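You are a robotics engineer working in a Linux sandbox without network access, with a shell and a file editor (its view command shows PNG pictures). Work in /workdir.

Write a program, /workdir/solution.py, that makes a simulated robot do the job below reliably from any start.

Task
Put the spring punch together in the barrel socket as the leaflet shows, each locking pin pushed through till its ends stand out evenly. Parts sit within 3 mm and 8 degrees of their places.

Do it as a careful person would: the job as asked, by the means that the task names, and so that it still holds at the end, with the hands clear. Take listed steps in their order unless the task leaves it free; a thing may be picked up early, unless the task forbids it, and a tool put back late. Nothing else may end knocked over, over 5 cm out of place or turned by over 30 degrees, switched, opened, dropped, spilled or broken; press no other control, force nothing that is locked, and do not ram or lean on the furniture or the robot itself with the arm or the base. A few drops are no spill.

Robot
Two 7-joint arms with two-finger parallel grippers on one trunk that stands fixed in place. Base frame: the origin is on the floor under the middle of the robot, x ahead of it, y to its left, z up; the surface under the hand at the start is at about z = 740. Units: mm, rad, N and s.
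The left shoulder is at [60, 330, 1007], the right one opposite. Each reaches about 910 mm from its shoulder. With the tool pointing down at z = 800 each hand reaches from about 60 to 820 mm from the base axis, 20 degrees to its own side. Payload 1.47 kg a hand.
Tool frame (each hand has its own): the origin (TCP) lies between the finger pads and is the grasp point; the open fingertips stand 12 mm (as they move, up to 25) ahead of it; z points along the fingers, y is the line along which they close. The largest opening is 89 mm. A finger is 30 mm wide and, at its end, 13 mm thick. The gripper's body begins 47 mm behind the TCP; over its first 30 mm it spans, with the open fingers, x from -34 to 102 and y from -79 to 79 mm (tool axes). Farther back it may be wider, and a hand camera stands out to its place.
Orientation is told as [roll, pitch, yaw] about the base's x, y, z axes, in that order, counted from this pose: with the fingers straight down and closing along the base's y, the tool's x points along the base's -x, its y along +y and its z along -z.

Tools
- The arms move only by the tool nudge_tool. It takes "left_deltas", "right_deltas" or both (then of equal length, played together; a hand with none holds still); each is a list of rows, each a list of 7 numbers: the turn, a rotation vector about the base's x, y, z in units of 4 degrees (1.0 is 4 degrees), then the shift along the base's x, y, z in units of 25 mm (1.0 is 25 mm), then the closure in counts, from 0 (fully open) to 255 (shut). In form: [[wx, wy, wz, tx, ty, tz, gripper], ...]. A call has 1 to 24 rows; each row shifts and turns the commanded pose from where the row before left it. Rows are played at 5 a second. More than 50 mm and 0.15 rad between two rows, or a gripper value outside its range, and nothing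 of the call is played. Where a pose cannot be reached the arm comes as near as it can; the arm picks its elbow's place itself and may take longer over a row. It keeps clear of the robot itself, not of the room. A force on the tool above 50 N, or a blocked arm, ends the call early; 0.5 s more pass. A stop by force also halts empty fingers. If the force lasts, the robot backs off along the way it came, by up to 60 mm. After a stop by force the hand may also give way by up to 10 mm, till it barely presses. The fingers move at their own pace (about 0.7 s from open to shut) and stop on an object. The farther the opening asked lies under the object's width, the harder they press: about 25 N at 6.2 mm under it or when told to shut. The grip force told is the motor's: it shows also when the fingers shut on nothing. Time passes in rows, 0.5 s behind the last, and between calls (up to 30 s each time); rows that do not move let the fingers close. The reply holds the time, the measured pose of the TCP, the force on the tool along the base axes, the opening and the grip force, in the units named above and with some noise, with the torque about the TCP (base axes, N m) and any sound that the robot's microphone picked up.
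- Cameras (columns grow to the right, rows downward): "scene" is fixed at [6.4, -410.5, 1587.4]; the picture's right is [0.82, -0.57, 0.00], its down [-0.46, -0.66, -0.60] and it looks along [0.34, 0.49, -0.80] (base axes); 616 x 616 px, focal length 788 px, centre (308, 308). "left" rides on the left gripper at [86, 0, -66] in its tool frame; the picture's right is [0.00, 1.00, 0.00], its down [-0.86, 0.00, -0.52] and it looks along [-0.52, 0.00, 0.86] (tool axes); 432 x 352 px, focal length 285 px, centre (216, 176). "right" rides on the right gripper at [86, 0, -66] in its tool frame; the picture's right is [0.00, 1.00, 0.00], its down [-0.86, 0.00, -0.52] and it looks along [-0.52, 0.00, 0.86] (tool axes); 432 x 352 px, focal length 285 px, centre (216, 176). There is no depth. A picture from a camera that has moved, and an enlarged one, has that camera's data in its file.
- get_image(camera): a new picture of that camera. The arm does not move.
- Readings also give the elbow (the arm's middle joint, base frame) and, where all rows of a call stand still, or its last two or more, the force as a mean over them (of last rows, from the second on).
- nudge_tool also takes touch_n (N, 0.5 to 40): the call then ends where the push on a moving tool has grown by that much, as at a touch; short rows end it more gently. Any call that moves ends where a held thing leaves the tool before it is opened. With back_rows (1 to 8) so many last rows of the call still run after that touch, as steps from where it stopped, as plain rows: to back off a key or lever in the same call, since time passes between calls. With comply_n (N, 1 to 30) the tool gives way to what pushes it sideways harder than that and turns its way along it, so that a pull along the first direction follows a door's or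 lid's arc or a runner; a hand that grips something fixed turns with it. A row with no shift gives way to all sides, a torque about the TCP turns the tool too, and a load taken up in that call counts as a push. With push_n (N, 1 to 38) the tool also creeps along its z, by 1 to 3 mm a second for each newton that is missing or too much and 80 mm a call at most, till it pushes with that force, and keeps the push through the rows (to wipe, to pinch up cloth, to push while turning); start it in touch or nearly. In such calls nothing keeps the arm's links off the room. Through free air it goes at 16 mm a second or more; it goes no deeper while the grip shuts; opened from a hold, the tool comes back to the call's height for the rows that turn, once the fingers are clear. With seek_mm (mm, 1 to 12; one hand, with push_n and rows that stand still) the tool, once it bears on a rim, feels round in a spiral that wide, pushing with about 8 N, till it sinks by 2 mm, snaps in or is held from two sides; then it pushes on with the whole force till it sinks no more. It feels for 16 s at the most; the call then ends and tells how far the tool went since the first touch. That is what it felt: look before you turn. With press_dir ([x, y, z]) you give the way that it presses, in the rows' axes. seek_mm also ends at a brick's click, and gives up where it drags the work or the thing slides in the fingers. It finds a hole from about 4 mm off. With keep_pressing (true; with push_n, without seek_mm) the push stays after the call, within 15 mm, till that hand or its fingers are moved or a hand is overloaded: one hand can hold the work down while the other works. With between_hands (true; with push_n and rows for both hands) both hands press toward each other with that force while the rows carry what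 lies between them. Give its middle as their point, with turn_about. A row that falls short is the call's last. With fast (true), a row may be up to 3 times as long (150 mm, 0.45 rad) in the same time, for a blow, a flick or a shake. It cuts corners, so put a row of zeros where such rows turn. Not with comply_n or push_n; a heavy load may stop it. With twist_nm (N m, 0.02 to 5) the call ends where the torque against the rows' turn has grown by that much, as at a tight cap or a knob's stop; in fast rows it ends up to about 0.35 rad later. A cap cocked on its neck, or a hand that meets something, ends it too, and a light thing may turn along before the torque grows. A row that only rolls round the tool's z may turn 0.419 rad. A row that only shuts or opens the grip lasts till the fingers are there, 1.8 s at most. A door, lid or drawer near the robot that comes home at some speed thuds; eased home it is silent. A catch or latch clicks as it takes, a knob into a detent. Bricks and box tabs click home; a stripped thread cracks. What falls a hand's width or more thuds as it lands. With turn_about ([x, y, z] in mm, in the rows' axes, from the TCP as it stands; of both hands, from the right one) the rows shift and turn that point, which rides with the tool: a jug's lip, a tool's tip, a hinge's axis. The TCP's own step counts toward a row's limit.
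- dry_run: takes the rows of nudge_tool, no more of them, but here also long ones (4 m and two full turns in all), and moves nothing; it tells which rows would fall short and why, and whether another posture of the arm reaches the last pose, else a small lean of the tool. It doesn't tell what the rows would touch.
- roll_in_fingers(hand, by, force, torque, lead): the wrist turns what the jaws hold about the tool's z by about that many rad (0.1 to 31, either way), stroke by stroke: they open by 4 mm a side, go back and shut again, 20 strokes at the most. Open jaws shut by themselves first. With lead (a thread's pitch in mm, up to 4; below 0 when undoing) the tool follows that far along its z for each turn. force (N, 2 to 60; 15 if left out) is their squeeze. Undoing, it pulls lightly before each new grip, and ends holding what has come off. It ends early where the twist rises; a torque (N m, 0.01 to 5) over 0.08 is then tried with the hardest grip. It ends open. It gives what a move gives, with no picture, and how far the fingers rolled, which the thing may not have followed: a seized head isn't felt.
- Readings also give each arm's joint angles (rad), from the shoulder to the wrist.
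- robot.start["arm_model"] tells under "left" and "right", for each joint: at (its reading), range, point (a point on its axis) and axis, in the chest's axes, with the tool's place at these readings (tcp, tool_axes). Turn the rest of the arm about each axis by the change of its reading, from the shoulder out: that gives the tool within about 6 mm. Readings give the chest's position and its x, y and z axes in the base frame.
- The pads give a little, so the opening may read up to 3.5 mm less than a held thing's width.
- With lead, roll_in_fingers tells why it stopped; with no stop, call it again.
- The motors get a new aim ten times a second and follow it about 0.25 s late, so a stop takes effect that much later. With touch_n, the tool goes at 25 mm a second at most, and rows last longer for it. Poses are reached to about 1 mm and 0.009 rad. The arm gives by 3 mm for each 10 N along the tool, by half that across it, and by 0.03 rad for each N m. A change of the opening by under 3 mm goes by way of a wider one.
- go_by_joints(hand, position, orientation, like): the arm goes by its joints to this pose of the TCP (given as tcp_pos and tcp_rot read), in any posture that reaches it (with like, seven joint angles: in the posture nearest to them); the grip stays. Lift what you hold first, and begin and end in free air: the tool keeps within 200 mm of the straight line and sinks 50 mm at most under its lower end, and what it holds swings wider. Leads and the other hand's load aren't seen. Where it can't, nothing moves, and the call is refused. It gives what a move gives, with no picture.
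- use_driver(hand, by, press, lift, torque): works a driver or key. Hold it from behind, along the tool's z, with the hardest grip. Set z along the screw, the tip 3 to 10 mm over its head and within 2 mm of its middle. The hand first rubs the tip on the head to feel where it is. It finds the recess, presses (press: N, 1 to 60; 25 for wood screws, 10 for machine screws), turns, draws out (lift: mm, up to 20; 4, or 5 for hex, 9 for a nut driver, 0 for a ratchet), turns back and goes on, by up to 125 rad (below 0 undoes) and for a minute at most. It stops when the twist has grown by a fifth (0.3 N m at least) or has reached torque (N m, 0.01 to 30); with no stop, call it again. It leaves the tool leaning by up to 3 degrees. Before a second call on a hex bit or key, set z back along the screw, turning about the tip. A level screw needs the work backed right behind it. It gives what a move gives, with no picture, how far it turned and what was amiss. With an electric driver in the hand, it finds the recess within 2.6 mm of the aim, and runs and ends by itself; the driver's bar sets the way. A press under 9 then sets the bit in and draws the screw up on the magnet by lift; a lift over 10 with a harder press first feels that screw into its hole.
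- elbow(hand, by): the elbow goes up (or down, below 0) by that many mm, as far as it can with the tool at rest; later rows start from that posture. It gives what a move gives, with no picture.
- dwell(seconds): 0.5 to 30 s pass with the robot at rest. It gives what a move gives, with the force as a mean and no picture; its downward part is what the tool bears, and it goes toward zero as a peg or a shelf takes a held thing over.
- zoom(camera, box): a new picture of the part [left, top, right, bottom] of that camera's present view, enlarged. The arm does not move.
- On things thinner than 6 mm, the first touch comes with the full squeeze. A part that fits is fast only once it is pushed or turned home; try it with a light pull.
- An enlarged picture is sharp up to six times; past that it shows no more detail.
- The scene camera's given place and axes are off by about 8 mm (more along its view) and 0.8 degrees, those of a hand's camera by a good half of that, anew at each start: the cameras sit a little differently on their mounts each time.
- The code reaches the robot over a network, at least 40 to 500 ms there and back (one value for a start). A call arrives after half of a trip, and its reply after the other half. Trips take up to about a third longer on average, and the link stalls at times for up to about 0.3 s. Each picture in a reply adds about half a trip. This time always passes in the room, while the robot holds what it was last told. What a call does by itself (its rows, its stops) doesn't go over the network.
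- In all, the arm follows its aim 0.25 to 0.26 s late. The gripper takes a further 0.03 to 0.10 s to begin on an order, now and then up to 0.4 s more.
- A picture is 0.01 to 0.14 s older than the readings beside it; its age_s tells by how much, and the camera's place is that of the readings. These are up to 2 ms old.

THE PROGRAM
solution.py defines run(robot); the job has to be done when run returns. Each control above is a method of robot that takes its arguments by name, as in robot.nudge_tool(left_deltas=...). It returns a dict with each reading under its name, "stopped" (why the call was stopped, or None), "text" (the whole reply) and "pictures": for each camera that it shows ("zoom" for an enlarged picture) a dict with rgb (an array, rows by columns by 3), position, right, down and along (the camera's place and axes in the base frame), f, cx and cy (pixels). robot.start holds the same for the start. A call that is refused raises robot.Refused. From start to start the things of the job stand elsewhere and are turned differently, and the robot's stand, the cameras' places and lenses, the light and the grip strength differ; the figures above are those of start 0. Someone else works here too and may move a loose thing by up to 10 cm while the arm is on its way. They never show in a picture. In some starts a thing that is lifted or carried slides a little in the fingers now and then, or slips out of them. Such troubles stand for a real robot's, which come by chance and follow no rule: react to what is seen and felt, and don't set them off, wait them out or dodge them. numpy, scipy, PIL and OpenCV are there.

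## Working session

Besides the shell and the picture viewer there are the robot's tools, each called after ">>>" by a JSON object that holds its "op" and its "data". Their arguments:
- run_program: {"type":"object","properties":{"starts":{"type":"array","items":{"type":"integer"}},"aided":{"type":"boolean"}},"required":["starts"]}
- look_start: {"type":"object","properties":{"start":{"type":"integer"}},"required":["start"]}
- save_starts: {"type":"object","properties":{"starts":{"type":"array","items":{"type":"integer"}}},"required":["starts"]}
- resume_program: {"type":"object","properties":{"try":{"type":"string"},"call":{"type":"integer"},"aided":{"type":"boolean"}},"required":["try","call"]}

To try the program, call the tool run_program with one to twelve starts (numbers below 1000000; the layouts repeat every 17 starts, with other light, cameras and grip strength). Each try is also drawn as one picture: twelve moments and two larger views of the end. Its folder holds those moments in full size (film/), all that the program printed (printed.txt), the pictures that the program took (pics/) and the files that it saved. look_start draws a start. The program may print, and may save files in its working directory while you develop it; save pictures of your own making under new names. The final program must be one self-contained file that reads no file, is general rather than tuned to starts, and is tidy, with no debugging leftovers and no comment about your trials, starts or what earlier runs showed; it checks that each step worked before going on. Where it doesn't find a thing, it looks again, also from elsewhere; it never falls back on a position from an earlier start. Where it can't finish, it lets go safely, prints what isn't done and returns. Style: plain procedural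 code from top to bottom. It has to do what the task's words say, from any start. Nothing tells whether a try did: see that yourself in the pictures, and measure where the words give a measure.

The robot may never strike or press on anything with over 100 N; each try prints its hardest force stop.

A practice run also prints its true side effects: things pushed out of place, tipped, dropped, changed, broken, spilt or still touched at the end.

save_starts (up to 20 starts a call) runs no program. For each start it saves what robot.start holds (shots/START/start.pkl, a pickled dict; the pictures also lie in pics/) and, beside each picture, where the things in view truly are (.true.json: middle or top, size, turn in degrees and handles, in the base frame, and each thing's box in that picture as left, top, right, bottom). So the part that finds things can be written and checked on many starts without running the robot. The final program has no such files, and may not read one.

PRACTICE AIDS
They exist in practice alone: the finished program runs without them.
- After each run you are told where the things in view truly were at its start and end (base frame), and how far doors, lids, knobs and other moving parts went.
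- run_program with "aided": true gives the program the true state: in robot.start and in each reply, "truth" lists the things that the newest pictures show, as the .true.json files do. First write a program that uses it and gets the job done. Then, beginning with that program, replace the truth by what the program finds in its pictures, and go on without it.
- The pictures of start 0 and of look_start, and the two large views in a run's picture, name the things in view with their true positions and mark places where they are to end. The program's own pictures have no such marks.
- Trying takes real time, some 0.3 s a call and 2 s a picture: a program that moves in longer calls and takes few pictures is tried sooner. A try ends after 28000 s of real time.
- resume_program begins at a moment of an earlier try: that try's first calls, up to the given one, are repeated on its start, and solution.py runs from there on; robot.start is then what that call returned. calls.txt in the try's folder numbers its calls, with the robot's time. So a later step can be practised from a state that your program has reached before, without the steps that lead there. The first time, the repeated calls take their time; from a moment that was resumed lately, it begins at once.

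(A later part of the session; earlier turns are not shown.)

```bash
cd /workdir; cat src/a_head.py src/b_motion.py
```

```text
"""Assemble the spring punch in the barrel socket, in the order of the leaflet.

Units are mm, rad and N; places are in the base frame unless a name says otherwise.
"""
from types import SimpleNamespace as Record

import cv2
import numpy as np
from scipy import ndimage

HANDS = ("left", "right")
SIDE = {"left": 1, "right": -1}
OTHER = {"left": "right", "right": "left"}
X, Y, Z = np.eye(3)
DOWN = np.diag([-1.0, 1.0, -1.0])
SHUT = 255
WIDE_OPEN = 89
FREE_AIR = 1085.0

# The hand camera as it is meant to sit: its place and its right, down and along, in tool axes.
CAMERA_PLACE = np.array([86.0, 0.0, -66.0])
CAMERA_AXES = np.array([[0, 1, 0], [-0.8558, 0, -0.5173], [-0.5173, 0, 0.8558]])
CAMERA_LEAN = np.arctan2(0.5173, 0.8558)

# The leaflet's steps: each part, and the height of its middle over the bench once it is fitted.
STEPS = (("barrel", 52.5), ("return spring", 38), ("plunger", 88), ("pin", 82),
         ("outer spring", 114), ("collar", 137), ("pin", 145.5))
SEATED = dict(STEPS)

# Radius and length of each part; a part's axis points to the end that is on top once it is fitted.
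SIZE = {"barrel": (12.5, 85), "return spring": (5, 48), "plunger": (9, 140), "pin": (3, 40),
        "outer spring": (12, 38), "collar": (13, 8)}
CHAMFER = {"barrel": 0.8, "return spring": 1.0, "plunger": 1.7, "pin": 0.6, "outer spring": 1.5, "collar": 0.5}
SHADE = {"barrel": "steel", "return spring": "coil", "plunger": "steel", "pin": "steel", "outer spring": "coil",
         "collar": "brass"}
DRILLED = ("barrel", "plunger")
HOLE_DEPTH = {"barrel": 13.0, "plunger": 12.5}
GROOVE_DEPTH = 30
BARREL_INSIDE = 9.4
POINT_LENGTH = 44

# Length, width and height of the socket's plate and block, the pin rest, the stand and the leaning leaflet.
PLATE, BLOCK, REST, LEAFLET = (116, 60, 8), (50, 46, 22), (84, 64, 8), (420, 134, 265)
STAND, STAND_STEP, STAND_BLOCK = (176, 64, 16), (120, 64, 16), (56, 64, 50)
GROUNDS = (0, PLATE[2], STAND[2], PLATE[2] + BLOCK[2], STAND_BLOCK[2])
IN_STAND = {"plunger": 6, "return spring": 4}

# All that is known of the robot and of what is on the bench.
cell = Record()


class Setback(Exception):
    """A step did not go as planned and may be tried again."""


class NoWay(Setback):
    """A hand cannot get to a pose."""


# ---------------------------------------------------------------- geometry

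def unit(vector):
    return vector / (np.linalg.norm(vector, axis=-1, keepdims=True) + 1e-12)


def turn(vector):
    """Rotation matrix of a rotation vector."""
    return cv2.Rodrigues(np.asarray(vector, float))[0]


def turn_vector(rotation):
    return cv2.Rodrigues(rotation)[0].ravel()


def swing(start, goal):
    """Rotation vector of the shortest turn from one direction to another."""
    normal = np.cross(start, goal)
    return unit(normal) * np.arctan2(np.linalg.norm(normal), start @ goal)


def heading(angle):
    return np.array([np.cos(angle), np.sin(angle), 0.0])


def azimuth(direction):
    return np.arctan2(direction[1], direction[0])


def wrap(angle, period=2 * np.pi):
    return (angle + period / 2) % period - period / 2


def axes_along(axis):
    """A rotation whose third column is the given direction."""
    across = unit(np.cross(Z if abs(axis[2]) < 0.9 else X, axis))
    return np.column_stack([across, np.cross(axis, across), axis])


def tool_axes(yaw, pitch=0.0, roll=0.0):
    """The tool pointing down, pitched about its closing line, rolled about its x and then yawed."""
    return turn(yaw * Z) @ turn(roll * X) @ turn(pitch * Y) @ DOWN


def yaw_and_tilt(axes):
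    tilt = swing(-Z, axes[:, 2])
    flat = turn(-tilt) @ axes @ DOWN
    return np.arctan2(flat[1, 0], flat[0, 0]), tilt


def new_part(kind, middle, axis=Z, bore=None):
    """A part with its pose; bore is the direction of its cross hole, where that is known."""
    return Record(kind=kind, middle=middle, axis=axis, bore=bore, examined=False)


def moved(part, rotation, shift):
    return new_part(part.kind, rotation @ part.middle + shift, rotation @ part.axis,
                    None if part.bore is None else rotation @ part.bore)


def top_of(part):
    return part.middle + part.axis * SIZE[part.kind][1] / 2


def stands(part):
    return abs(part.axis[2]) > 0.7


def is_tall(part):
    return part.kind in DRILLED and stands(part)


# ---------------------------------------------------------------- the arms

def arm_chain(hand, joints):
    """Points on the joints, their axes, the TCP and the tool's axes at these joint angles."""
    model = cell.model[hand]
    rotation, shift = np.eye(3), cell.chest
    points, axes = [], []
    for point, axis, angle in zip(model["point"], model["axis"], joints - model["at"]):
        points.append(rotation @ point + shift)
        axes.append(rotation @ axis)
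        rotation = rotation @ turn(axis * angle)
        shift = points[-1] - rotation @ point
    return np.array(points), np.array(axes), rotation @ model["tcp"] + shift, rotation @ model["tool_axes"].T


def shoulder(hand):
    return cell.chest + cell.model[hand]["point"][0]


def joints_now(hand):
    return np.array(cell.reading[hand + "_joint angles"])


def pose_now(hand):
    """The TCP and tool axes, from the joint readings: these are finer than the pose readings."""
    return arm_chain(hand, joints_now(hand))[2:]


def solve_arm(hand, place, axes, joints):
    """Joint angles near the given ones that reach the pose, or None."""
    for _ in range(40):
        points, joint_axes, tcp, tool = arm_chain(hand, joints)
        error = np.concatenate([(place - tcp) / 300, turn_vector(axes @ tool.T)])
        size = np.linalg.norm(error)
        if size < 0.002:
            return joints
        jacobian = np.hstack([np.cross(joint_axes, tcp - points) / 300, joint_axes]).T
        joints = joints + jacobian.T @ np.linalg.solve(jacobian @ jacobian.T + 0.002 * np.eye(6),
                                                       error * min(1, 0.4 / size))
    return None


def within_limits(hand, joints, margin):
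    """Whether the joints keep this margin from their stops, and the wrist from being stretched straight."""
    low, high = cell.model[hand]["range"].T
    return joints is not None and all((joints > low + margin) & (joints < high - margin)) and joints[5] > 3 * margin


def posture_for(hand, place, axes):
    """An elbow-up posture that reaches the pose with room to spare, or None."""
    bearing = -SIDE[hand] * azimuth(place - 250 * axes[:, 2] - shoulder(hand))
    yaw, tilt = yaw_and_tilt(axes)
    joints = np.array([bearing, -0.3, 0, 2.1, 0, 1.3, SIDE[hand] * yaw + bearing - np.pi])
    joints = solve_arm(hand, place, axes, joints)
    if joints is None:
        return None
    joints[6] = wrap(joints[6])
    return joints if within_limits(hand, joints, 0.08) and joints[3] > 0.8 else None


# ---------------------------------------------------------------- clearance

def box(middle, axes, size):
    return Record(middle=np.asarray(middle, float), axes=axes, half=np.array(size) / 2, round=False)


def rod(start, end, radius):
    length = np.linalg.norm(end - start)
    return Record(middle=(start + end) / 2, axes=axes_along(unit(end - start)),
                  half=np.array([radius, radius, length / 2]), round=True)


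def distance_to(solid, points):
    local = np.abs((points - solid.middle) @ solid.axes)
    if solid.round:
        beyond = np.column_stack([np.hypot(local[:, 0], local[:, 1]), local[:, 2]]) - solid.half[1:]
    else:
        beyond = local - solid.half
    return np.linalg.norm(np.maximum(beyond, 0), axis=1) + np.minimum(beyond.max(axis=1), 0)


def box_skin(x, y, z, spacing):
    """Points on the faces of a box given by its three ranges."""
    lines = [np.linspace(*span, int(np.ceil(abs(span[1] - span[0]) / spacing)) + 1) for span in (x, y, z)]
    grid = np.stack(np.meshgrid(*lines, indexing="ij"), axis=-1)
    outside = np.ones(grid.shape[:3], bool)
    outside[1:-1, 1:-1, 1:-1] = False
    return grid[outside]


HAND_BODY = np.vstack([box_skin(*spans, 10) for spans in [
    ((-28, 28), (-50, 50), (-65, -39)), ((-34, 34), (-53, 53), (-110, -65)),
    ((-40, 40), (-53, 53), (-200, -110)), ((-8, 8), (-86, 86), (-86, -41)),
    ((70, 105), (-14, 14), (-100, -62)), ((35, 80), (-5, 5), (-128, -92)),
    ((-58, -32), (-18, 18), (-120, -79))]])


def fingertip_reach(opening):
    """How far the fingertips stand ahead of the TCP: the fingers swing on links 55 mm long."""
    return np.sqrt(55 ** 2 - (opening / 2 - 9) ** 2) - 30


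def finger_points(opening):
    tip, inner = fingertip_reach(opening), opening / 2
    finger = np.vstack([box_skin((-16, 16), (inner, inner + 6.5), (tip - 9, tip), 4),
                        box_skin((-16, 16), (inner, inner + 13.5), (tip - 40, tip - 9), 6),
                        box_skin((-15, 15), (inner + 2, inner + 29), (-40, tip - 42), 9)])
    return np.vstack([finger, finger * [1, -1, 1]])


FINGER_SWEEP = np.vstack([finger_points(opening) for opening in (0, 30, 60, WIDE_OPEN)])


def part_solids(part):
    radius, length = SIZE[part.kind]
    foot, top = part.middle - part.axis * length / 2, part.middle + part.axis * length / 2
    if part.kind != "plunger":
        return [rod(foot, top, radius)]
    shoulder = foot + part.axis * POINT_LENGTH
    return [rod(shoulder, top, radius), rod(foot, shoulder, 3)]


def part_points(part):
    ring = np.array([heading(angle) for angle in np.arange(8) * np.pi / 4])
    return np.vstack([solid.middle + (ring * solid.half[0] + level * Z) @ solid.axes.T
                      for solid in part_solids(part)
                      for level in np.linspace(-1, 1, int(solid.half[2] / 5) + 2) * solid.half[2]])


def arm_spine(hand, joints):
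    """Points along the forearm and the wrist; these links are 55 mm thick around them."""
    points, axes, tcp, tool = arm_chain(hand, joints)
    forearm = np.linspace(points[3], points[4], 9)
    return np.vstack([forearm, np.linspace(points[4], tcp - 215 * tool[:, 2], 3)])


def arm_solids(hand):
    points, _, tcp, tool = arm_chain(hand, joints_now(hand))
    return [rod(points[3], points[4], 65), rod(points[4], tcp - 215 * tool[:, 2], 65),
            box(tcp + tool @ [23, 0, -150], tool, (164, 172, 222)), box(tcp - 7 * tool[:, 2], tool, (34, 130, 66))]


def obstacles(without=()):
    """All solids on the bench, other than the given parts."""
    solids = [solid for group in cell.fixtures.values() for solid in group]
    return solids + [solid for part in cell.loose + cell.fitted if not any(part is skip for skip in without)
                     for solid in part_solids(part)]


def gap(points, solids):
    """The least distance from these points to the solids; far ones count as 60 mm."""
    low, high = points.min(axis=0) - 60, points.max(axis=0) + 60
    least = 60.0
    for solid in solids:
        extent = np.abs(solid.axes) @ solid.half
        if np.all(solid.middle + extent > low) and np.all(solid.middle - extent < high):
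            least = min(least, distance_to(solid, points).min())
    return least


def clearance(hand, place, axes, joints, tool_points, solids):
    """The least distance of the arm, the hand and the given points in tool axes from solids and bench."""
    points = place + np.vstack([HAND_BODY, tool_points]) @ axes.T
    spine = arm_spine(hand, joints)
    links = min(min(distance_to(solid, spine).min() for solid in solids), spine[:, 2].min() - cell.bench) - 65
    other_arm = np.linalg.norm((spine - shoulder(OTHER[hand]))[:, :2], axis=1).min() - 215
    return min(gap(points, solids), points[:, 2].min() - cell.bench, links, other_arm)


def carried_points(hand):
    """The fingers as they stand and what they hold, in tool axes."""
    fingers = finger_points(min(grip_width(hand), WIDE_OPEN))
    return fingers if cell.held[hand] is None else np.vstack([fingers, part_points(cell.held[hand])])


# ---------------------------------------------------------------- moving

def poses_between(start, goal, spin, pace):
    """Poses from start to goal, at most pace mm apart, that yaw by spin on the way."""
    yaw, tilt = yaw_and_tilt(start[1])
    lean = yaw_and_tilt(goal[1])[1] - tilt
    count = max(np.linalg.norm(goal[0] - start[0]) / pace, np.hypot(spin, np.linalg.norm(lean)) / 0.13)
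    count = max(1, int(np.ceil(count)))
    return [(start[0] + share * (goal[0] - start[0]), turn(tilt + share * lean) @ tool_axes(yaw + share * spin))
            for share in np.arange(1, count + 1) / count]


def shortest_spin(start_axes, goal_axes):
    return wrap(yaw_and_tilt(goal_axes)[0] - yaw_and_tilt(start_axes)[0])


def grip_width(hand):
    return cell.reading[hand + "_grip_width"]


def has_grip(hand, kind):
    """Whether the fingers stand as far apart as a part of this kind is thick."""
    return -3.5 < grip_width(hand) - 2 * SIZE[kind][0] < 2.5


def rest(seconds=0.5):
    """Let the arms come to rest, and read them anew."""
    cell.reading = cell.robot.dwell(seconds=seconds)


def play(hand, poses, **options):
    """Lead the commanded pose through these poses. True if a touch that was asked for ended it."""
    rows, (place, axes) = [], cell.aim[hand]
    for next_place, next_axes in poses:
        rows.append([*(turn_vector(next_axes @ axes.T) / np.radians(4)), *((next_place - place) / 25),
                     cell.closure[hand]])
        place, axes = next_place, next_axes
    for first in range(0, len(rows), 24):
        chunk = np.array(rows[first:first + 24]).tolist()
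        cell.reading = cell.robot.nudge_tool(**{hand + "_deltas": chunk}, **options)
        reason = cell.reading["stopped"]
        if cell.held[hand] is not None and not has_grip(hand, cell.held[hand].kind):
            reason = "the %s slipped out of the fingers" % cell.held[hand].kind
        if reason:
            cell.aim[hand] = pose_now(hand)
            if "as much as was asked" in reason:
                return True
            raise Setback(reason)
    cell.aim[hand] = (place, axes)
    return False


def slide(hand, place, axes=None, pace=30.0, **options):
    """Go straight to a pose. True if a touch ended the move."""
    axes = cell.aim[hand][1] if axes is None else axes
    spin = shortest_spin(cell.aim[hand][1], axes)
    return play(hand, poses_between(cell.aim[hand], (place, axes), spin, pace), **options)


def settle(hand, place, axes, tolerance=0.8, tries=5):
    """Go to a nearby pose and take out what the joints' play leaves of the error."""
    for _ in range(tries):
        rest()
        tcp, tool = pose_now(hand)
        if np.linalg.norm(place - tcp) < tolerance and np.linalg.norm(turn_vector(axes @ tool.T)) < 0.01:
            return
        cell.aim[hand] = (tcp, tool)
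        slide(hand, place, axes, pace=15.0)


def creep(hand, place, axes, way, stride, pace, force=3.0):
    """Go the last stretch to a pose in strides, each making good the error of the last. True at a touch.

    A touch counts only at a slow pace; after one at a faster pace the stride is tried on slowly."""
    count = int(np.ceil(np.linalg.norm(way) / stride))
    for left in range(count - 1, -1, -1):
        cell.aim[hand] = pose_now(hand)
        if all(slide(hand, place - way * left / count, axes, speed, touch_n=force)
               for speed in [pace] + [1.5] * (pace > 1.5)):
            return True
    return False


def set_opening(hand, opening):
    """Open the fingers so wide, or with 0 shut them."""
    closure = SHUT if opening == 0 else float(np.clip((88.9 - opening) / 0.35, 0, SHUT))
    if closure != cell.closure[hand]:
        cell.closure[hand] = closure
        play(hand, [cell.aim[hand]] * 2)


def make_fist(hand):
    """Shut the empty fingers, to push with them."""
    set_opening(hand, 0)
    if grip_width(hand) > 2:
        raise Setback("the fingers have shut on something")


def route_is_clear(hand, poses, margin):
    """Whether the arm can follow these poses and keep the margin, or as much of it as the two ends allow."""
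    postures = [joints_now(hand)]
    for place, axes in poses:
        postures.append(solve_arm(hand, place, axes, postures[-1]))
        if not within_limits(hand, postures[-1], 0.02):
            return False
    points, solids = carried_points(hand), obstacles() + arm_solids(OTHER[hand])
    ends = cell.aim[hand], poses[-1]
    rooms = [clearance(hand, *end, joints, points, solids) for end, joints in zip(ends, (postures[0], postures[-1]))]

    def needed(place):
        return min(margin, *(room - 1 + np.linalg.norm((place - end[0])[:2]) / 10 for room, end in zip(rooms, ends)))
    return rooms[1] > 1 and all(clearance(hand, place, axes, joints, points, solids) >= needed(place)
                                for (place, axes), joints in zip(poses, postures[1:]))


def at_level(place, level):
    return np.array([*place[:2], level])


def find_route(hand, place, axes, margin):
    """The lowest clear way to a pose: straight, or up, across and down, if need be by a detour.

    A held part that has to climb is carried low till it is near the goal."""
    start, goal, laden = cell.aim[hand], (place, axes), cell.held[hand] is not None
    pace = 30.0 if laden else 45.0
    spin = shortest_spin(start[1], axes)
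    wanted = posture_for(hand, place, axes)
    if wanted is not None:
        spin += 2 * np.pi * np.round((SIDE[hand] * (wanted[6] - joints_now(hand)[6]) - spin) / (2 * np.pi))
    poses = poses_between(start, goal, spin, pace)
    across = at_level(place - start[0], 0)
    ways = [(place - 100 * unit(across), level, 0) for level in np.arange(start[0][2], place[2] - 20, 25)
            if laden and np.linalg.norm(across) > 130]
    if not ways and route_is_clear(hand, poses, margin + 4):
        return poses
    ways += [(place, max(start[0][2], place[2]) + lift, detour)
             for detour in (0, 90, -70) for lift in (0, 25, 50, 80, 120, 170, 230)]
    outward = unit(at_level(start[0] + across / 2 - shoulder(hand), 0))
    halfway, first_spin = poses[(len(poses) - 1) // 2][1], spin * ((len(poses) + 1) // 2) / len(poses)
    for near, level, detour in ways:
        up, over = at_level(start[0], level), at_level(near, level)
        corners = [start, (up, start[1]), ((up + over) / 2 + detour * outward, halfway), (over, axes), (near, axes), goal]
        poses = []
        for leg, leg_spin in enumerate((0, first_spin, spin - first_spin, 0, 0)):
            if leg in (1, 2) or np.linalg.norm(corners[leg + 1][0] - corners[leg][0]) > 1:
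                poses += poses[-1:] * (leg != 2) + poses_between(*corners[leg:leg + 2], leg_spin, pace)
        if route_is_clear(hand, poses, margin):
            return poses
    return None


def hop(hand, place, yaw):
    """Swing the hand, high over everything, to an upright pose in the elbow-up posture."""
    posture = posture_for(hand, place, tool_axes(yaw))
    if posture is not None:
        cell.reading = cell.robot.go_by_joints(hand=hand, position=place.tolist(), orientation=[0, 0, wrap(yaw)],
                                               like=posture.tolist())
        cell.aim[hand] = pose_now(hand)


def high_over(hand, place):
    """A point at the height of free air, toward this place but at an easy distance from the shoulder."""
    outward = (np.maximum(place, [260, -np.inf, 0]) - shoulder(hand)) * [1, 1, 0]
    return shoulder(hand) * [1, 1, 0] + unit(outward) * np.clip(np.linalg.norm(outward), 340, 520) + FREE_AIR * Z


def rise(hand):
    """Take the empty hand up into free air; straight up, if no way is known to be clear."""
    place, axes = cell.aim[hand]
    poses = find_route(hand, high_over(hand, place - 250 * axes[:, 2]), tool_axes(yaw_and_tilt(axes)[0]), 4)
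    if poses is None:
        slide(hand, np.array([*place[:2], FREE_AIR]), touch_n=15)
    else:
        play(hand, poses)


def travel(hand, place, axes, margin=8.0, afresh=False):
    """Take the hand to a pose by a clear way; afresh, or if there is none, an empty one starts from free air."""
    cell.retreat[hand] = None
    poses = None if afresh or is_parked(hand) else find_route(hand, place, axes, margin)
    if poses is None and cell.held[hand] is None:
        if is_parked(hand):
            park(OTHER[hand])
        else:
            rise(hand)
        hop(hand, high_over(hand, place - 250 * axes[:, 2]), yaw_and_tilt(axes)[0])
        poses = find_route(hand, place, axes, margin)
    if poses is None:
        raise NoWay("no clear way for the %s hand" % hand)
    play(hand, poses)
    if np.linalg.norm(pose_now(hand)[0] - place) > 12:
        cell.aim[hand] = pose_now(hand)
        raise NoWay("the %s hand fell short" % hand)


def room_at(hand, place, axes, solids):
    """The clearance of arm and hand, without the fingers, at a pose; below 0 where it is out of reach."""
    joints = posture_for(hand, place, axes) if (place - 250 * axes[:, 2])[0] > 70 else None
    return -1.0 if joints is None else clearance(hand, place, axes, joints, np.zeros((0, 3)), solids)


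def strain(hand, place, axes):
    """How awkward a pose is for this hand; after repeated setbacks, each attempt favours another hand and yaw."""
    wrist, yaw = place - 250 * axes[:, 2] - shoulder(hand), yaw_and_tilt(axes)[0]
    winding = wrap(SIDE[hand] * yaw - np.arctan2(SIDE[hand] * wrist[1], wrist[0]) - np.pi)
    change = (np.cos(yaw + 2.4 * cell.attempt) + SIDE[hand] * (-1) ** cell.attempt) * (cell.attempt > 1)
    return (((np.hypot(wrist[0], wrist[1]) - 400) / 200) ** 2 + max(0, abs(winding) - 2.3) * 3
            + 0.3 * abs(wrap(yaw - yaw_and_tilt(cell.aim[hand][1])[0])) + 0.5 * change)


def parking_place(hand):
    return np.array([340.0, SIDE[hand] * 560.0, FREE_AIR])


def is_parked(hand):
    return np.linalg.norm(pose_now(hand)[0] - parking_place(hand)) < 15


def park(hand):
    """Take the empty hand up and out of the way, to its own side."""
    cell.retreat[hand] = None
    if not is_parked(hand):
        rise(hand)
        hop(hand, parking_place(hand), SIDE[hand] * 1.6)
```

```bash
cd /workdir; cat src/c_cam.py src/d_fit.py
```

```text
# ---------------------------------------------------------------- pictures

def camera_pose(view, mount):
    """Place and axes (rows) of a hand camera whose mount is off by this shift and rotation vector."""
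    return view.tcp + view.tool @ (CAMERA_PLACE + mount[:3]), CAMERA_AXES @ (view.tool @ turn(mount[3:])).T


def project(view, points):
    local = (points - view.place) @ view.axes.T
    return local[..., :2] / local[..., 2:] * view.focal + view.centre


def take_view(hand, target, width):
    """A picture from a hand camera, enlarged to show about width mm around the target if that is given."""
    rest()
    view = Record(hand=hand, focal=cell.focal[hand], centre=np.array([216.0, 176.0]), opening=grip_width(hand))
    view.tcp, view.tool = pose_now(hand)
    view.place, view.axes = camera_pose(view, cell.mount[hand])
    share = 16 if width is None else width * view.focal / ((target - view.place) @ view.axes[2]) / 27
    if share > 15:
        picture = cell.robot.get_image(camera=hand)["pictures"][hand]
    else:
        size = np.array([27, 22]) * max(3, int(np.ceil(share)))
        corner = np.clip(project(view, target) - size / 2, 0, [432, 352] - size).astype(int)
        picture = cell.robot.zoom(camera=hand, box=[*corner.tolist(), *(corner + size).tolist()])["pictures"]["zoom"]
    view.rgb, view.focal = picture["rgb"], picture["f"]
    view.centre = np.array([picture["cx"], picture["cy"]])
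    return develop(view)


def viewpoint(target, axes, distance):
    """The TCP at which the camera has the target in the middle of its picture."""
    return target - axes @ (CAMERA_AXES[2] * distance + CAMERA_PLACE)


def inland(places):
    """How far inside the edge of the bench these places lie."""
    return ndimage.map_coordinates(cell.inland, (places[:, :2] - cell.corner).T, order=0)


def floor_behind(target, axes):
    """Whether the camera would show the target against the floor, where grey things are hard to see."""
    ray = axes @ CAMERA_AXES[2]
    return inland(target[None] + ray * (cell.bench - target[2]) / ray[2])[0] < 10


def look(hand, target, width, attitudes, distance):
    """A picture of the target with the tool in the handiest of these attitudes, or None."""
    solids = obstacles()
    blinds = [solid for solid in obstacles(cell.fitted) if width and distance_to(solid, target[None])[0] > 5]
    options = [(extra / 20 + 1.5 * bool(width and floor_behind(target, axes)), viewpoint(target, axes, distance + extra),
                axes) for extra in (0, 35, 80, 140) for axes in attitudes]
    for _, place, axes in sorted(options, key=lambda option: option[0] + strain(hand, *option[1:])):
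        room = min(room_at(hand, place, axes, solids), gap(place + FINGER_SWEEP @ axes.T, solids))
        if room > 12 and gap(np.linspace(place + axes @ CAMERA_PLACE, target, 30)[:-4], blinds) > 0:
            try:
                travel(hand, place, axes)
            except NoWay:
                continue
            set_opening(hand, WIDE_OPEN)
            return take_view(hand, target, width)
    return None


def look_round(target, width, stations, distance):
    """Pictures of the target from these stations, each a list of attitudes, by whichever hand gets there."""
    views = []
    for attitudes in stations:
        for hand in sorted(HANDS, key=lambda hand: 300 * is_parked(hand) + np.linalg.norm(target - shoulder(hand))):
            view = look(hand, target, width, attitudes, distance)
            if view is not None:
                views.append(view)
                break
    if not views:
        raise Setback("neither camera gets a view")
    return views


# ---------------------------------------------------------------- what the pixels are made of

def ramp(values, low, high):
    return np.clip((values - low) / (high - low), 0, 1)


def develop(view):
    """Give a picture its tones: how much lighter, bluer and greener than the bench's wood each pixel is."""
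    red, green, blue = np.moveaxis(np.log(view.rgb.astype(np.float32) + 10), 2, 0)
    tones = np.dstack([(red + green + blue) / 3, blue - red, green - (red + blue) / 2])
    lit = cv2.blur(tones, (5, 5))[::4, ::4].reshape(-1, 3)
    lit = lit[lit[:, 0] >= np.percentile(lit[:, 0], 30)]
    wood = np.median(lit[lit[:, 1] <= np.percentile(lit[:, 1], 25)], axis=0)
    for _ in range(3):
        wood = np.median(lit[np.abs(lit[:, 1] - wood[1]) < 0.08], axis=0)
    view.tones, view.hidden = tones - wood, np.zeros(red.shape, np.float32)
    for finger in np.split(finger_points(view.opening), 2):
        hide(view, view.tcp + finger @ view.tool.T)
    return view


def likeness(tones, shade):
    """How much these tones look like steel, brass and so on."""
    light, blue, green = tones[..., 0], tones[..., 1], ramp(tones[..., 2], -0.03, 0.05)
    grey = ramp(blue, 0.03, 0.38)
    return {"grey": lambda: grey, "wood": lambda: 1 - grey, "green": lambda: grey * green, "ungreen": lambda: 1 - green,
            "steel": lambda: grey * (1 - green) * ramp(light, -0.7, 0.05),
            "black": lambda: grey * (1 - green) * ramp(light, 0.2, -0.3),
            "coil": lambda: np.maximum(ramp(blue, -0.08, 0.25), ramp(light, -0.5, -1.1)) * (1 - green),
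            "wire": lambda: blue - 1.2 * light,
            "paper": lambda: grey * (1 + ramp(light, 0.2, 0.6)) / 2 - 0.5,
            "brass": lambda: ramp(blue, -0.15, -0.45), "pine": lambda: ramp(blue, 0.0, -0.12),
            "dim": lambda: -light, "light": lambda: light, "blue": lambda: 2 * blue}[shade]()


def hide(view, points):
    """Leave out of account what lies behind the hull of these points."""
    points = points[(points - view.place) @ view.axes[2] > 15]
    if len(points) > 2:
        cv2.fillConvexPoly(view.hidden, cv2.convexHull(project(view, points).astype(np.int32)), 1.0)


def sample(picture, pixels, outside=0.0):
    pixels = (pixels - 0.5).astype(np.float32)
    return cv2.remap(picture, pixels[..., 0], pixels[..., 1], cv2.INTER_LINEAR,
                     borderMode=cv2.BORDER_CONSTANT, borderValue=outside)


# ---------------------------------------------------------------- outlines
# An outline is a list of edges: the shade inside, points, and there the ways out of the shape and along it.

def arc_edge(shade, centre, axis, toward, radius, span=np.pi):
    """An arc round the axis that reaches by span to both sides of the way toward."""
    angles = np.linspace(-span, span, int(span * 8) + 1)[:-1, None] + 1 / 8
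    across = unit(np.cross(axis, toward))
    out = np.cos(angles) * np.cross(across, axis) + np.sin(angles) * across
    return shade, centre + radius * out, out, np.cross(axis, out)


def line_edge(shade, start, end, out, count=12):
    points = start + (end - start) * ((np.arange(count)[:, None] + 1) / (count + 1))
    return shade, points, np.tile(out, (count, 1)), np.tile(unit(end - start), (count, 1))


def box_outline(shade, foot, axis, size, eye):
    """The silhouette of a level box with this middle of its foot: each side shows its lower or upper edge."""
    edges = []
    for out, depth, width in ((axis, *size[:2]), (np.cross(Z, axis), size[1], size[0])):
        for way in (out, -out):
            middle = foot + way * depth / 2
            middle = middle + size[2] * Z * ((eye - middle) @ way < 0)
            edges.append(line_edge(shade, middle - np.cross(Z, way) * width / 2, middle + np.cross(Z, way) * width / 2, way))
    return edges


def socket_outline(foot, axis, eye):
    return (box_outline("grey", foot, axis, PLATE, eye)
            + box_outline("ungreen", foot + PLATE[2] * Z, axis, BLOCK, eye))


def rest_outline(foot, axis, eye):
    return box_outline("black", foot, axis, REST, eye)


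def stand_outline(foot, axis, eye):
    step = box_outline("pine", foot - 28 * axis, axis, STAND_STEP, eye)
    block = box_outline("pine", foot + 60 * axis, axis, STAND_BLOCK, eye)
    return step[1:] + block[:1] + block[2:] + [arc_edge("dim", foot - 58 * axis + STAND[2] * Z, Z, X, 13)]


def leaflet_outline(foot, axis, eye):
    corners = foot - axis * LEAFLET[0] / 2, foot + axis * LEAFLET[0] / 2
    up = LEAFLET[1] * np.cross(Z, axis) + LEAFLET[2] * Z
    return [line_edge("paper", *corners, -up), line_edge("paper", corners[0], corners[0] + up / 2, -axis),
            line_edge("paper", corners[1], corners[1] + up / 2, axis)]


def rod_outline(shade, start, end, radius, eye, polished):
    """The flanks and the two ends of a rod; a polished one that lies shows grey only where it mirrors the room."""
    axis = unit(end - start)
    facing = unit(np.cross(np.cross(axis, eye - start), axis))
    span = 0.95 if polished else np.pi / 2
    across = np.cross(axis, unit(facing + polished * Z))
    lit = np.cross(across, axis)
    edges = [line_edge(shade, start + radius * way, end + radius * way, side * across)
             for side in (1, -1) for way in [np.cos(span) * lit + side * np.sin(span) * across]]
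    for tip, out in ((start, -axis), (end, axis)):
        shown = (eye - tip) @ out > 0
        shade, points, _, along = arc_edge(shade, tip, axis, -lit if shown else lit, radius, min(span, 1.2))
        edges.append((shade, points, np.tile(out, (len(points), 1)), along))
    return edges


def mouth_edge(shade, part, bore, radius, toward, span):
    """An arc of the rim where a part's cross hole, running this way, meets a face of this radius."""
    shade, rim, out, along = arc_edge(shade, top_of(part) - HOLE_DEPTH[part.kind] * part.axis, bore, toward, 3.5, span)
    sideways = (rim - part.middle) @ np.cross(part.axis, bore)
    return shade, rim + np.sqrt(radius ** 2 - sideways[:, None] ** 2) * bore, out, along


def hole_outlines(part, angle, eye):
    """A cross hole at this bearing: its near mouth and, inside a barrel, where the bench shows through the far wall."""
    radius, ray = SIZE[part.kind][0], top_of(part) - eye
    bore = heading(angle) * np.sign(heading(angle) @ ray)
    near = [mouth_edge("blue", part, -bore, radius, part.axis, np.pi)]
    far = [mouth_edge("wood", part, bore, BARREL_INSIDE, -ray, 0.9), mouth_edge("wood", part, bore, radius, ray, 0.9)]
    return [near, far] if part.kind == "barrel" else [near]


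def groove_outline(barrel, eye):
    """The two sides of the fine groove that runs round the barrel near its drilled end."""
    shade, points, _, along = arc_edge("light", top_of(barrel) - GROOVE_DEPTH * barrel.axis, barrel.axis,
                                       eye - barrel.middle, SIZE["barrel"][0], 0.8)
    return [(shade, points, np.tile(side * barrel.axis, (len(points), 1)), along) for side in (1, -1)]


def shade_of(kind, upright):
    """What a part looks like; the bench shows through a spring that lies, and only its wire is dark."""
    return "wire" if SHADE[kind] == "coil" and not upright else SHADE[kind]


def part_outline(part, eye, upright=None):
    """What shows of a part; the flanks of a polished one that stands mirror the wood, and don't."""
    upright = stands(part) if upright is None else upright
    (radius, length), shade, top = SIZE[part.kind], shade_of(part.kind, upright), top_of(part)
    if part.kind in DRILLED and upright:
        return [arc_edge(shade, top - CHAMFER[part.kind] * part.axis, part.axis, X, radius)]
    if part.kind == "plunger":
        neck = top - (length - POINT_LENGTH) * part.axis
        return (rod_outline(shade, top, neck, radius, eye, True)[:3]
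                + rod_outline(shade, neck, neck - (POINT_LENGTH - 8) * part.axis, 3, eye, True)[:2])
    in_stand = part.kind == "return spring" and upright
    sunk = in_stand * max(0, cell.bench + STAND[2] - CHAMFER[part.kind] - (top[2] - length))
    return rod_outline(shade, top - CHAMFER[part.kind] * part.axis,
                       top - (length - sunk - CHAMFER[part.kind]) * part.axis, radius, eye, shade == "steel")


# ---------------------------------------------------------------- fitting outlines to pictures

OFFSETS = np.linspace(-1.5, 1.5, 49)


def trace(outline, view):
    """The outline in the picture: its pixels, the ways out there, and the pixels that a mm takes."""
    points, out, along = (np.vstack([edge[column] for edge in outline]) for column in (1, 2, 3))
    pixels = project(view, points)
    normals = unit(project(view, points + 0.1 * along) - pixels)[:, ::-1] * [1, -1]
    normals *= np.sign(np.sum((project(view, points + 0.1 * out) - pixels) * normals, axis=1, keepdims=True))
    return pixels, normals, view.focal / np.maximum((points - view.place) @ view.axes[2], 10)


def edge_strengths(outline, view, reach):
    """How much the shade falls at each of the OFFSETS times reach across the outline, and what is in sight."""
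    pixels, normals, scale = trace(outline, view)
    places = pixels[:, None] + normals[:, None] * (scale[:, None] * OFFSETS * reach)[..., None]
    cuts = np.cumsum([len(edge[1]) for edge in outline])[:-1]
    tones = np.split(sample(view.tones, places), cuts)
    shades = np.vstack([likeness(piece, edge[0]) for edge, piece in zip(outline, tones)])
    if outline[0][0] in ("coil", "wire"):
        shades = np.minimum(np.maximum.accumulate(shades, 1), np.maximum.accumulate(shades[:, ::-1], 1)[:, ::-1])
    blur = max(2.0, 12.8 / (scale.mean() * reach))
    falls = -ndimage.gaussian_filter1d(shades, blur, axis=1, order=1, mode="nearest") * blur * 2.5
    clear = ndimage.minimum_filter1d(sample(view.hidden, places, 1.0) < 0.01, 2 * int(blur) + 3, axis=1)
    return np.maximum(falls, 0) * clear, clear, pixels, normals / scale[:, None]


def support(outline_for, views, slack=1.5):
    """How well the two best pictures bear out the weaker half of an outline, from 0 to about 1."""
    scores = []
    for view in views:
        falls, clear = edge_strengths(outline_for(view), view, 3 * slack)[:2]
        strengths = np.sort(np.where(clear[:, 24], falls[:, 19:30].max(axis=1), 0.08))
        scores.append(strengths[:len(strengths) // 2].mean() * (clear[:, 24].mean() > 0.25))
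    return np.sqrt(max(scores) * sorted(scores)[-2:][0])


def fit(model, views, guess, spread, reaches):
    """The values, within about their spread of the guess, at which the model's outline lies on the edges.

    model(values, view) gives the outline; reaches tell how far from it, in mm, each round looks."""
    spread = np.asarray(spread, float)
    moves = np.diag(spread)[spread > 0]
    known = np.zeros(len(moves))
    for reach in reaches:
        values = guess + known @ moves
        edges, slopes = [], []
        for view in views:
            falls, _, pixels, across = edge_strengths(model(values, view), view, reach)
            edges.append(falls)
            slopes.append(np.column_stack([np.sum((project(view, np.vstack([edge[1] for edge in model(
                values + 1e-3 * move, view)])) - pixels) * across, axis=1) * 1e3 / reach for move in moves]))
        edges, slopes = np.vstack(edges), np.vstack(slopes)
        step = np.zeros(len(moves))
        if reach > 2.5:
            trials = np.random.default_rng(0).normal(size=(1500, len(moves)))
            trials *= np.minimum(1, 0.6 / (np.abs(slopes).max(axis=0) + 1e-9)) * np.linspace(0, 1, 1500)[:, None]
            index = np.clip(np.round(trials @ slopes.T * 16 + 24), 0, 48).astype(int)
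            votes = edges[np.arange(len(edges)), index].sum(axis=1)
            step = trials[np.argmax(votes * (1 - 0.01 * np.sum((known + trials) ** 2, axis=1)))]
        for window in (0.3, 0.2, 0.2, 0.15):
            near = edges ** 2 * np.exp(-0.5 * ((OFFSETS - (slopes @ step)[:, None]) / window) ** 2)
            strength = near.sum(axis=1) + 1e-9
            weight = np.sqrt(np.minimum(strength, 2)) * 3
            step = np.linalg.solve(slopes.T @ (slopes * weight[:, None]) + np.eye(len(moves)),
                                   slopes.T @ (weight * (near @ OFFSETS) / strength) - known)
        known = known + step
    return guess + known @ moves


def refit(part, views, shift, twist, reaches):
    """The part, shifted and turned by about so much along and round the base's axes to suit the pictures."""
    def posed(values):
        rotation = turn(values[3:])
        return moved(part, rotation, part.middle + values[:3] - rotation @ part.middle)
    return posed(fit(lambda values, view: part_outline(posed(values), view.place, stands(part)), views,
                     np.zeros(6), [*shift, *twist], reaches))


def mean_strength(outline, view, slack):
    return edge_strengths(outline, view, 3 * slack)[0][:, 19:30].max(axis=1).mean()


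def seen(part, views, slack=1.5):
    """How well the pictures show the part in this pose."""
    return support(lambda view: part_outline(part, view.place), views, slack)


def find_bore(part, views):
    """The direction of an upright part's cross hole, or None where the pictures do not show it."""
    tops = [refit(part, [view], (1.5, 1.5, 0), (0, 0, 0), (4, 2, 1.2)) for view in views]
    angles = np.radians(np.arange(0, 180, 3))
    facing = np.array([[abs(unit((view.place - part.middle) * [1, 1, 0]) @ heading(angle)) for angle in angles]
                       for view in views])
    strengths = [[max(support(lambda view: outline, [view], 0.8) for outline in hole_outlines(top, angle, view.place))
                  for angle in angles] for top, view in zip(tops, views)]
    weights = np.maximum(facing - 0.55, 0)
    scores = (weights * strengths).sum(axis=0) / (weights.sum(axis=0) + 0.02)
    if scores.max() < max(0.1, 2 * np.roll(scores, -scores.argmax())[7:-6].max()):
        return None
    best = facing[:, scores.argmax()].argmax()

    def model(values, view):
        shifted = moved(tops[best], np.eye(3), [*values[:2], 0])
        return sum(hole_outlines(shifted, values[2], view.place), part_outline(shifted, view.place))
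    return heading(fit(model, [views[best]], np.array([0, 0, angles[scores.argmax()]]), (1, 1, 0.1), (2, 1.2))[2])
```

```bash
cd /workdir; cat src/d_stock.py
```

```text
# ---------------------------------------------------------------- taking stock of the bench

# The plan of the bench has a pixel to the mm; its corner lies so from the middle of the overview.
PLAN_CORNER, PLAN_SIZE = np.array([-200.0, -450.0]), (640, 960)


def plan(views, shade, level, width=None):
    """How much of a shade, in patches up to this width, the pictures show at each mm of a level plane."""
    total = np.zeros((*PLAN_SIZE, 2), np.float32)
    for view in views:
        lens = np.array([[view.focal, 0, view.centre[0] - 0.5], [0, view.focal, view.centre[1] - 0.5], [0, 0, 1]])
        onto = lens @ view.axes @ np.column_stack([Y, X, [*cell.corner, cell.bench + level] - view.place])
        picture, shown = likeness(view.tones, shade), 1 - view.hidden
        if width:
            size = int(1.2 * width * view.focal / (view.place[2] - cell.bench - level)) + 4
            picture = cv2.morphologyEx(picture, cv2.MORPH_TOPHAT, np.ones((size, size)))
        total += cv2.warpPerspective(np.dstack([picture * shown, shown]), onto, PLAN_SIZE[::-1],
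                                     flags=cv2.INTER_LINEAR | cv2.WARP_INVERSE_MAP)
    return total[..., 0] / (total[..., 1] + 0.3)


def stencil(length, width, bearing):
    """Weights that compare a rectangle, or a disc where the length is 0, with a band round it."""
    band = min(3 + width / 4, 12)
    half = int(np.hypot(length, width) / 2 + band) + 1
    x, y = np.mgrid[-half:half + 1, -half:half + 1]
    along, across = x * np.cos(bearing) + y * np.sin(bearing), y * np.cos(bearing) - x * np.sin(bearing)
    beyond = np.maximum(abs(along) - length / 2, abs(across) - width / 2) if length else np.hypot(x, y) - width / 2
    inside, outside = beyond < 0, (beyond > 1) & (beyond < band)
    return (inside / inside.sum() - outside / outside.sum()).astype(np.float32)


def likely_places(views, shade, level, length, width, count):
    """The places at this level, with their bearings, that look most like such a shape."""
    picture = plan(views, shade, level, None if shade == "paper" else width) * (cell.inland > 0)
    best, bearings = np.zeros((2, *PLAN_SIZE), np.float32)
    for bearing in np.linspace(0, np.pi, int(np.clip(4 * length / width, 18, 45)) if length else 1, endpoint=False):
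        score = cv2.filter2D(picture, -1, stencil(length, width, bearing), borderType=cv2.BORDER_CONSTANT)
        bearings[score > best] = bearing
        best = np.maximum(best, score)
    peaks = np.argwhere((best == ndimage.maximum_filter(best, int(width) + 8)) & (best > 0.06))
    peaks = peaks[np.argsort(-best[tuple(peaks.T)])[:count]]
    return [(np.array([*(cell.corner + peak), cell.bench + level]), float(bearings[tuple(peak)])) for peak in peaks]


def find_fixture(views, outline, shade, level, length, width):
    """The middle of a fixture's foot and its long axis, or None."""
    def model(values, view):
        return outline(values[:3], heading(values[3]), view.place)
    fits = [fit(model, views, np.array([*place[:2], cell.bench, bearing + flip]), (length / 20, length / 20, 0, 0.06),
                (length / 12, 8, 4))
            for place, bearing in likely_places(views, shade, level, length, width, 3) for flip in (0, np.pi)]
    scores = [support(lambda view: model(values, view), views, 4) for values in fits]
    if max(scores, default=0) > 0.1:
        values = fits[np.argmax(scores)]
        return values[:3], heading(values[3])
    return None


def block_on(foot, axis, size):
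    return box(foot + size[2] / 2 * Z, np.column_stack([axis, np.cross(Z, axis), Z]), size)


def hide_solids(views, solids):
    for solid in solids:
        rim = np.array([heading(angle) for angle in np.arange(8) * np.pi / 4])
        rim = rim if solid.round else np.sign(rim[1::2].round(3))
        corners = solid.middle + (np.vstack([rim + Z, rim - Z]) * (solid.half + 2)) @ solid.axes.T
        for view in views:
            hide(view, corners)


def find_bench(views):
    """Note for each mm of the plan how far it lies inside the edge of the bench's wooden top."""
    labels = ndimage.label(ndimage.binary_opening(plan(views, "wood", 0) > 0.6, iterations=5))[0]
    top = np.argwhere(labels == np.bincount(labels.ravel())[1:].argmax() + 1)
    top = cv2.fillConvexPoly(np.zeros(PLAN_SIZE, np.uint8), cv2.convexHull(top[:, ::-1].astype(np.int32)), 1)
    cell.inland = ndimage.distance_transform_edt(top)


def note_socket(foot, line):
    cell.socket, cell.line = foot, line
    axis = heading(line)
    bolts = [rod(foot + side * 43 * axis, foot + side * 43 * axis + 14 * Z, 7) for side in (1, -1)]
    cell.fixtures["socket"] = [block_on(foot, axis, PLATE), block_on(foot + PLATE[2] * Z, axis, BLOCK), *bolts]
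    cell.fixtures["unseen"] = [block_on(foot + side * 720 * Y, X, (1200, 400, 270)) for side in (1, -1)]


def find_fixtures(views):
    """Note where the leaflet, the pin rest and the plunger's stand are."""
    found = find_fixture(views, leaflet_outline, "paper", 5, LEAFLET[0], 30)
    if found:
        foot, axis = found
        up = LEAFLET[1] * np.cross(Z, axis) + LEAFLET[2] * Z
        axes = np.column_stack([axis, np.cross(unit(up), axis), unit(up)])
        cell.fixtures["leaflet"] = [box(foot + up / 2 + 40 * axes[:, 1], axes, (LEAFLET[0] + 10, 84, np.linalg.norm(up) + 10))]
        hide_solids(views, cell.fixtures["leaflet"])
    found = find_fixture(views, rest_outline, "black", REST[2], *REST[:2])
    if found:
        cell.fixtures["rest"] = [block_on(*found, REST), block_on(*found, (72, 18, 24))]
        hide_solids(views, cell.fixtures["rest"][1:])
    found = find_fixture(views, stand_outline, "pine", STAND[2], *STAND[:2])
    if found:
        foot, axis = found
        cell.fixtures["stand"] = [block_on(foot, axis, STAND), block_on(foot + 60 * axis, axis, STAND_BLOCK)]


def likely_poses(views, kind, ground):
    """Poses in which a part of this kind may stand or lie on something so high."""
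    radius, length = SIZE[kind]
    if kind != "pin":
        foot = ground + IN_STAND.get(kind, 0)
        level = length if kind in (*DRILLED, "collar") else 0.7 * length
        shade = "grey" if kind in DRILLED else SHADE[kind]
        for place, _ in likely_places(views, shade, foot + level, 0, 2 * radius, 8):
            yield new_part(kind, place + (length / 2 - level) * Z)
    point = POINT_LENGTH * (kind == "plunger")
    for place, bearing in likely_places(views, shade_of(kind, False), ground + radius, length - point, 1.7 * radius, 8):
        for axis in [heading(bearing), -heading(bearing)][:2 if point else 1]:
            yield new_part(kind, place - point / 2 * axis, axis)


def ground_under(place):
    """The height of the bench, or of the fixture that stands there."""
    solids = [solid for name in ("socket", "rest", "stand") for solid in cell.fixtures.get(name, [])]
    return max([cell.bench] + [solid.middle[2] + solid.half[2] for solid in solids
                               if distance_to(solid, np.array([[*place[:2], solid.middle[2]]]))[0] < 0])


def grounded(part, slack):
    """The part set square on its ground or into the stand, unless it is more than so many mm over that."""
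    radius, length = SIZE[part.kind]
    axis, rise = (Z, length / 2) if stands(part) else (unit(part.axis * [1, 1, 0]), radius)
    ground = ground_under(part.middle)
    if stands(part) and part.kind in IN_STAND and part.middle[2] - rise < ground - 6:
        ground = cell.bench + IN_STAND[part.kind]
    if -7 < part.middle[2] - ground - rise < slack and np.linalg.norm(axis - part.axis) < 0.06 + 0.03 * slack:
        return new_part(part.kind, np.array([*part.middle[:2], ground + rise]), axis)
    return part


def is_doubtful(part):
    """Whether a part would float or lie inside the socket or the rest there, or a close look has missed it there."""
    points = part_points(part)
    return (points[:, 2].min() > ground_under(part.middle) + 9
            or gap(points, cell.fixtures["socket"] + cell.fixtures.get("rest", [])) < -2.5
            or any(other.kind == part.kind and np.linalg.norm(other.middle - part.middle) < 12 for other in cell.missed))


def find_part(views, kind):
    """The part of this kind that the pictures show best, or None."""
    best, most = None, 0.08
    for ground in GROUNDS:
        for part in sorted(likely_poses(views, kind, ground), key=lambda part: -seen(part, views, 4))[:4]:
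            tilt = 0.0 if is_tall(part) else 0.1 if stands(part) else 0.25
            part = refit(part, views, (3, 3, 3), (tilt, tilt, 0.1), (6, 4, 2.5))
            score = np.sort([seen(part, [view]) for view in views])[-4:].mean()
            score *= 0.3 if is_doubtful(grounded(part, 6)) else 1
            if score > most:
                best, most = grounded(part, 6), score
        if most > 0.28:
            break
    return best


def take_stock(views):
    """Note the fixtures and the parts that are not yet in the punch. True if all of these were found."""
    for view in views:
        view.place, view.axes = camera_pose(view, cell.mount[view.hand])
        develop(view)
    find_bench(views)
    find_fixtures(views)
    hide_solids(views, cell.fixtures["socket"][1:2] + [solid for part in cell.fitted for solid in part_solids(part)])
    wanted = [kind for kind, _ in STEPS[len(cell.fitted):]]
    cell.loose = []
    for kind in sorted(wanted, key=("barrel", "plunger", "collar", "outer spring", "pin", "return spring").index):
        if kind == "return spring":
            # From above, the socket's bolts look just like it.
            hide_solids(views, cell.fixtures["socket"][2:])
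        part = find_part(views, kind)
        if part is not None:
            cell.loose.append(part)
            if kind != "collar":
                hide_solids(views, part_solids(part))
    return len(cell.loose) == len(wanted)


def overview(middle):
    """Pictures straight down on the bench round this place; each overview is taken from somewhere else."""
    cell.corner = middle[:2] + PLAN_CORNER
    middle = middle + 35 * heading(2.4 * cell.overviews) * (cell.overviews > 0)
    cell.overviews += 1
    views = []
    for hand, rows in (("left", (330, 190, 50)), ("right", (-270, -130, 10))):
        attitudes = [tool_axes(SIDE[hand] * yaw, CAMERA_LEAN) for yaw in (1.57, 0.8, 2.4)]
        for x, y in [(120, y) for y in rows] + [(-70, y) for y in rows[::-1]]:
            views.append(look(hand, middle + [x, y, 0], None, attitudes, 420))
    return [view for view in views if view is not None]


def survey():
    """Take stock anew, with a second overview if a part is missing from the first."""
    views = overview(cell.socket)
    if not take_stock(views):
        take_stock(views + overview(cell.socket))


def calibrate(views, give, reaches):
    """Find from pictures of the socket how the cameras sit on the hands and, within give mm, where it is."""
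    def model(values, view):
        view.place, view.axes = camera_pose(view, values[3:].reshape(2, 6)[HANDS.index(view.hand)])
        return socket_outline(np.array([*values[:2], cell.bench]), heading(values[2]), view.place)
    used = [any(view.hand == hand for view in views) for hand in HANDS]
    spread = np.concatenate([give * np.array([1, 1, 0.01]), *np.outer(used, [4, 4, 4, 0.01, 0.01, 0.01])])
    values = fit(model, views, np.concatenate([cell.socket[:2], [cell.line], *cell.mount.values()]), spread, reaches)
    cell.mount = dict(zip(HANDS, values[3:].reshape(2, 6)))
    note_socket(np.array([*values[:2], cell.bench]), values[2])
    return support(lambda view: model(values, view), views)


def find_socket():
    """Look the bench over till the socket is found; gives an overview that has it in the middle."""
    middle = np.array([330.0, -60.0, cell.bench])
    for shift in (200 * X, 250 * Y - 200 * X, -500 * Y, 200 * X, 500 * Y, None):
        views = overview(middle)
        find_bench(views)
        found = find_fixture(views, socket_outline, "green", PLATE[2], *PLATE[:2])
        if found and np.linalg.norm(found[0] - middle) < 120:
            note_socket(found[0], azimuth(found[1]) % np.pi)
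            return views
        if found or shift is not None:
            middle = found[0] if found else middle + shift
    raise Setback("the socket is not to be seen")


def get_bearings():
    """Find the socket, calibrate the cameras on it, first from afar and then close by, and take stock."""
    cell.mount = {hand: np.zeros(6) for hand in HANDS}
    far = find_socket()
    for hand in HANDS:
        calibrate([view for view in far if view.hand == hand], 0, (12, 8, 5))
    take_stock(far)
    cell.mount = {hand: np.zeros(6) for hand in HANDS}
    near = []
    for hand in HANDS[::-1]:
        views = [look(hand, cell.socket + 15 * Z, 170, [tool_axes(SIDE[hand] * yaw, pitch, roll)], distance)
                 for yaw, pitch, roll, distance in (
                     (0, 0, 0, 200), (0.8, -0.2, 0, 200), (1.57, 0, 0, 260), (1.57, 0.3, 0.8, 200), (1.57, 0.3, 0, 170),
                     (1.57, 0.3, -0.8, 200), (3.14, 0.5, 0, 170), (3.14, 0, 0, 200), (4.71, 0, 0, 200))]
        views = [view for view in views if view is not None]
        if len(views) < 4 or calibrate(views, 4, (12, 8, 5, 3)) < 0.15:
            raise Setback("the %s camera does not show the socket well" % hand)
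        near += views
    calibrate(near, 2, (2.5, 1.5))
    if not take_stock(far):
        take_stock(far + overview(cell.socket))


# ---------------------------------------------------------------- looking closely

def aim_at(part):
    """What to look at to see a part, and how wide the picture has to be."""
    if is_tall(part):
        return top_of(part) - 12 * Z, 80
    return part.middle, max(100, SIZE[part.kind][1] + 45)


def close_views(part):
    """Pictures of a part from three sides, other ones at each attempt."""
    pitch, yaw = -0.2 * is_tall(part), cell.line + wrap(0.4 * cell.attempt, 1.05)
    stations = [[tool_axes(yaw + offset + flip, pitch) for flip in (0, np.pi)] for offset in (-1.05, 0, 1.05)]
    return look_round(*aim_at(part), stations, 165)


def examine(part):
    """Correct a loose part's pose by close pictures, unless that has been done."""
    if part.examined:
        return
    views = close_views(part)
    tilt = 0.0 if is_tall(part) else 0.1
    found = refit(part, views, (3, 3, 3), (tilt, tilt, 0.1), (8, 4, 2, 1.2))
    if part.kind != "pin" and (not stands(found) or grounded(found, 3) is found):
        leaning = refit(found, views, (5, 5, 8), (2.5 * tilt, 2.5 * tilt, 0.1), (12, 8, 4, 2, 1.2))
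        found = max(found, leaning, key=lambda pose: seen(pose, views))
    found = refit(grounded(found, 3), views, (1, 1, 0), (0, 0, 0.03), (2, 1.2))
    if seen(found, views) < 0.12:
        cell.missed.append(part)
        raise Setback("the %s is not where it seemed to be" % part.kind)
    if is_tall(found):
        found.bore = find_bore(found, views)
        if found.bore is None and part.kind == "barrel":
            raise Setback("the barrel's cross hole is not to be seen")
    elif part.kind == "barrel":
        found = max((found, new_part("barrel", found.middle, -found.axis)),
                    key=lambda way: sum(mean_strength(groove_outline(way, view.place), view, 2) for view in views))
    part.middle, part.axis, part.bore, part.examined = found.middle, found.axis, found.bore, True


def last_look(hand, part):
    """Correct a loose part's place by a picture from over the grip, unless a tall part hides it from there."""
    view = take_view(hand, *aim_at(part))
    blinds = [solid for other in cell.loose + cell.fitted if other is not part and is_tall(other)
              for solid in part_solids(other)]
    if gap(np.linspace(view.place, part.middle, 30), blinds) < 4:
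        return
    found = refit(part, [view], (2, 2, 0), (0, 0, 0.05 * (not stands(part))), (6, 4, 2, 1.2))
    if mean_strength(part_outline(found, view.place), view, 1) < 0.15:
        raise Setback("the %s is no longer where it was" % part.kind)
    part.middle, part.axis = found.middle, found.axis
```

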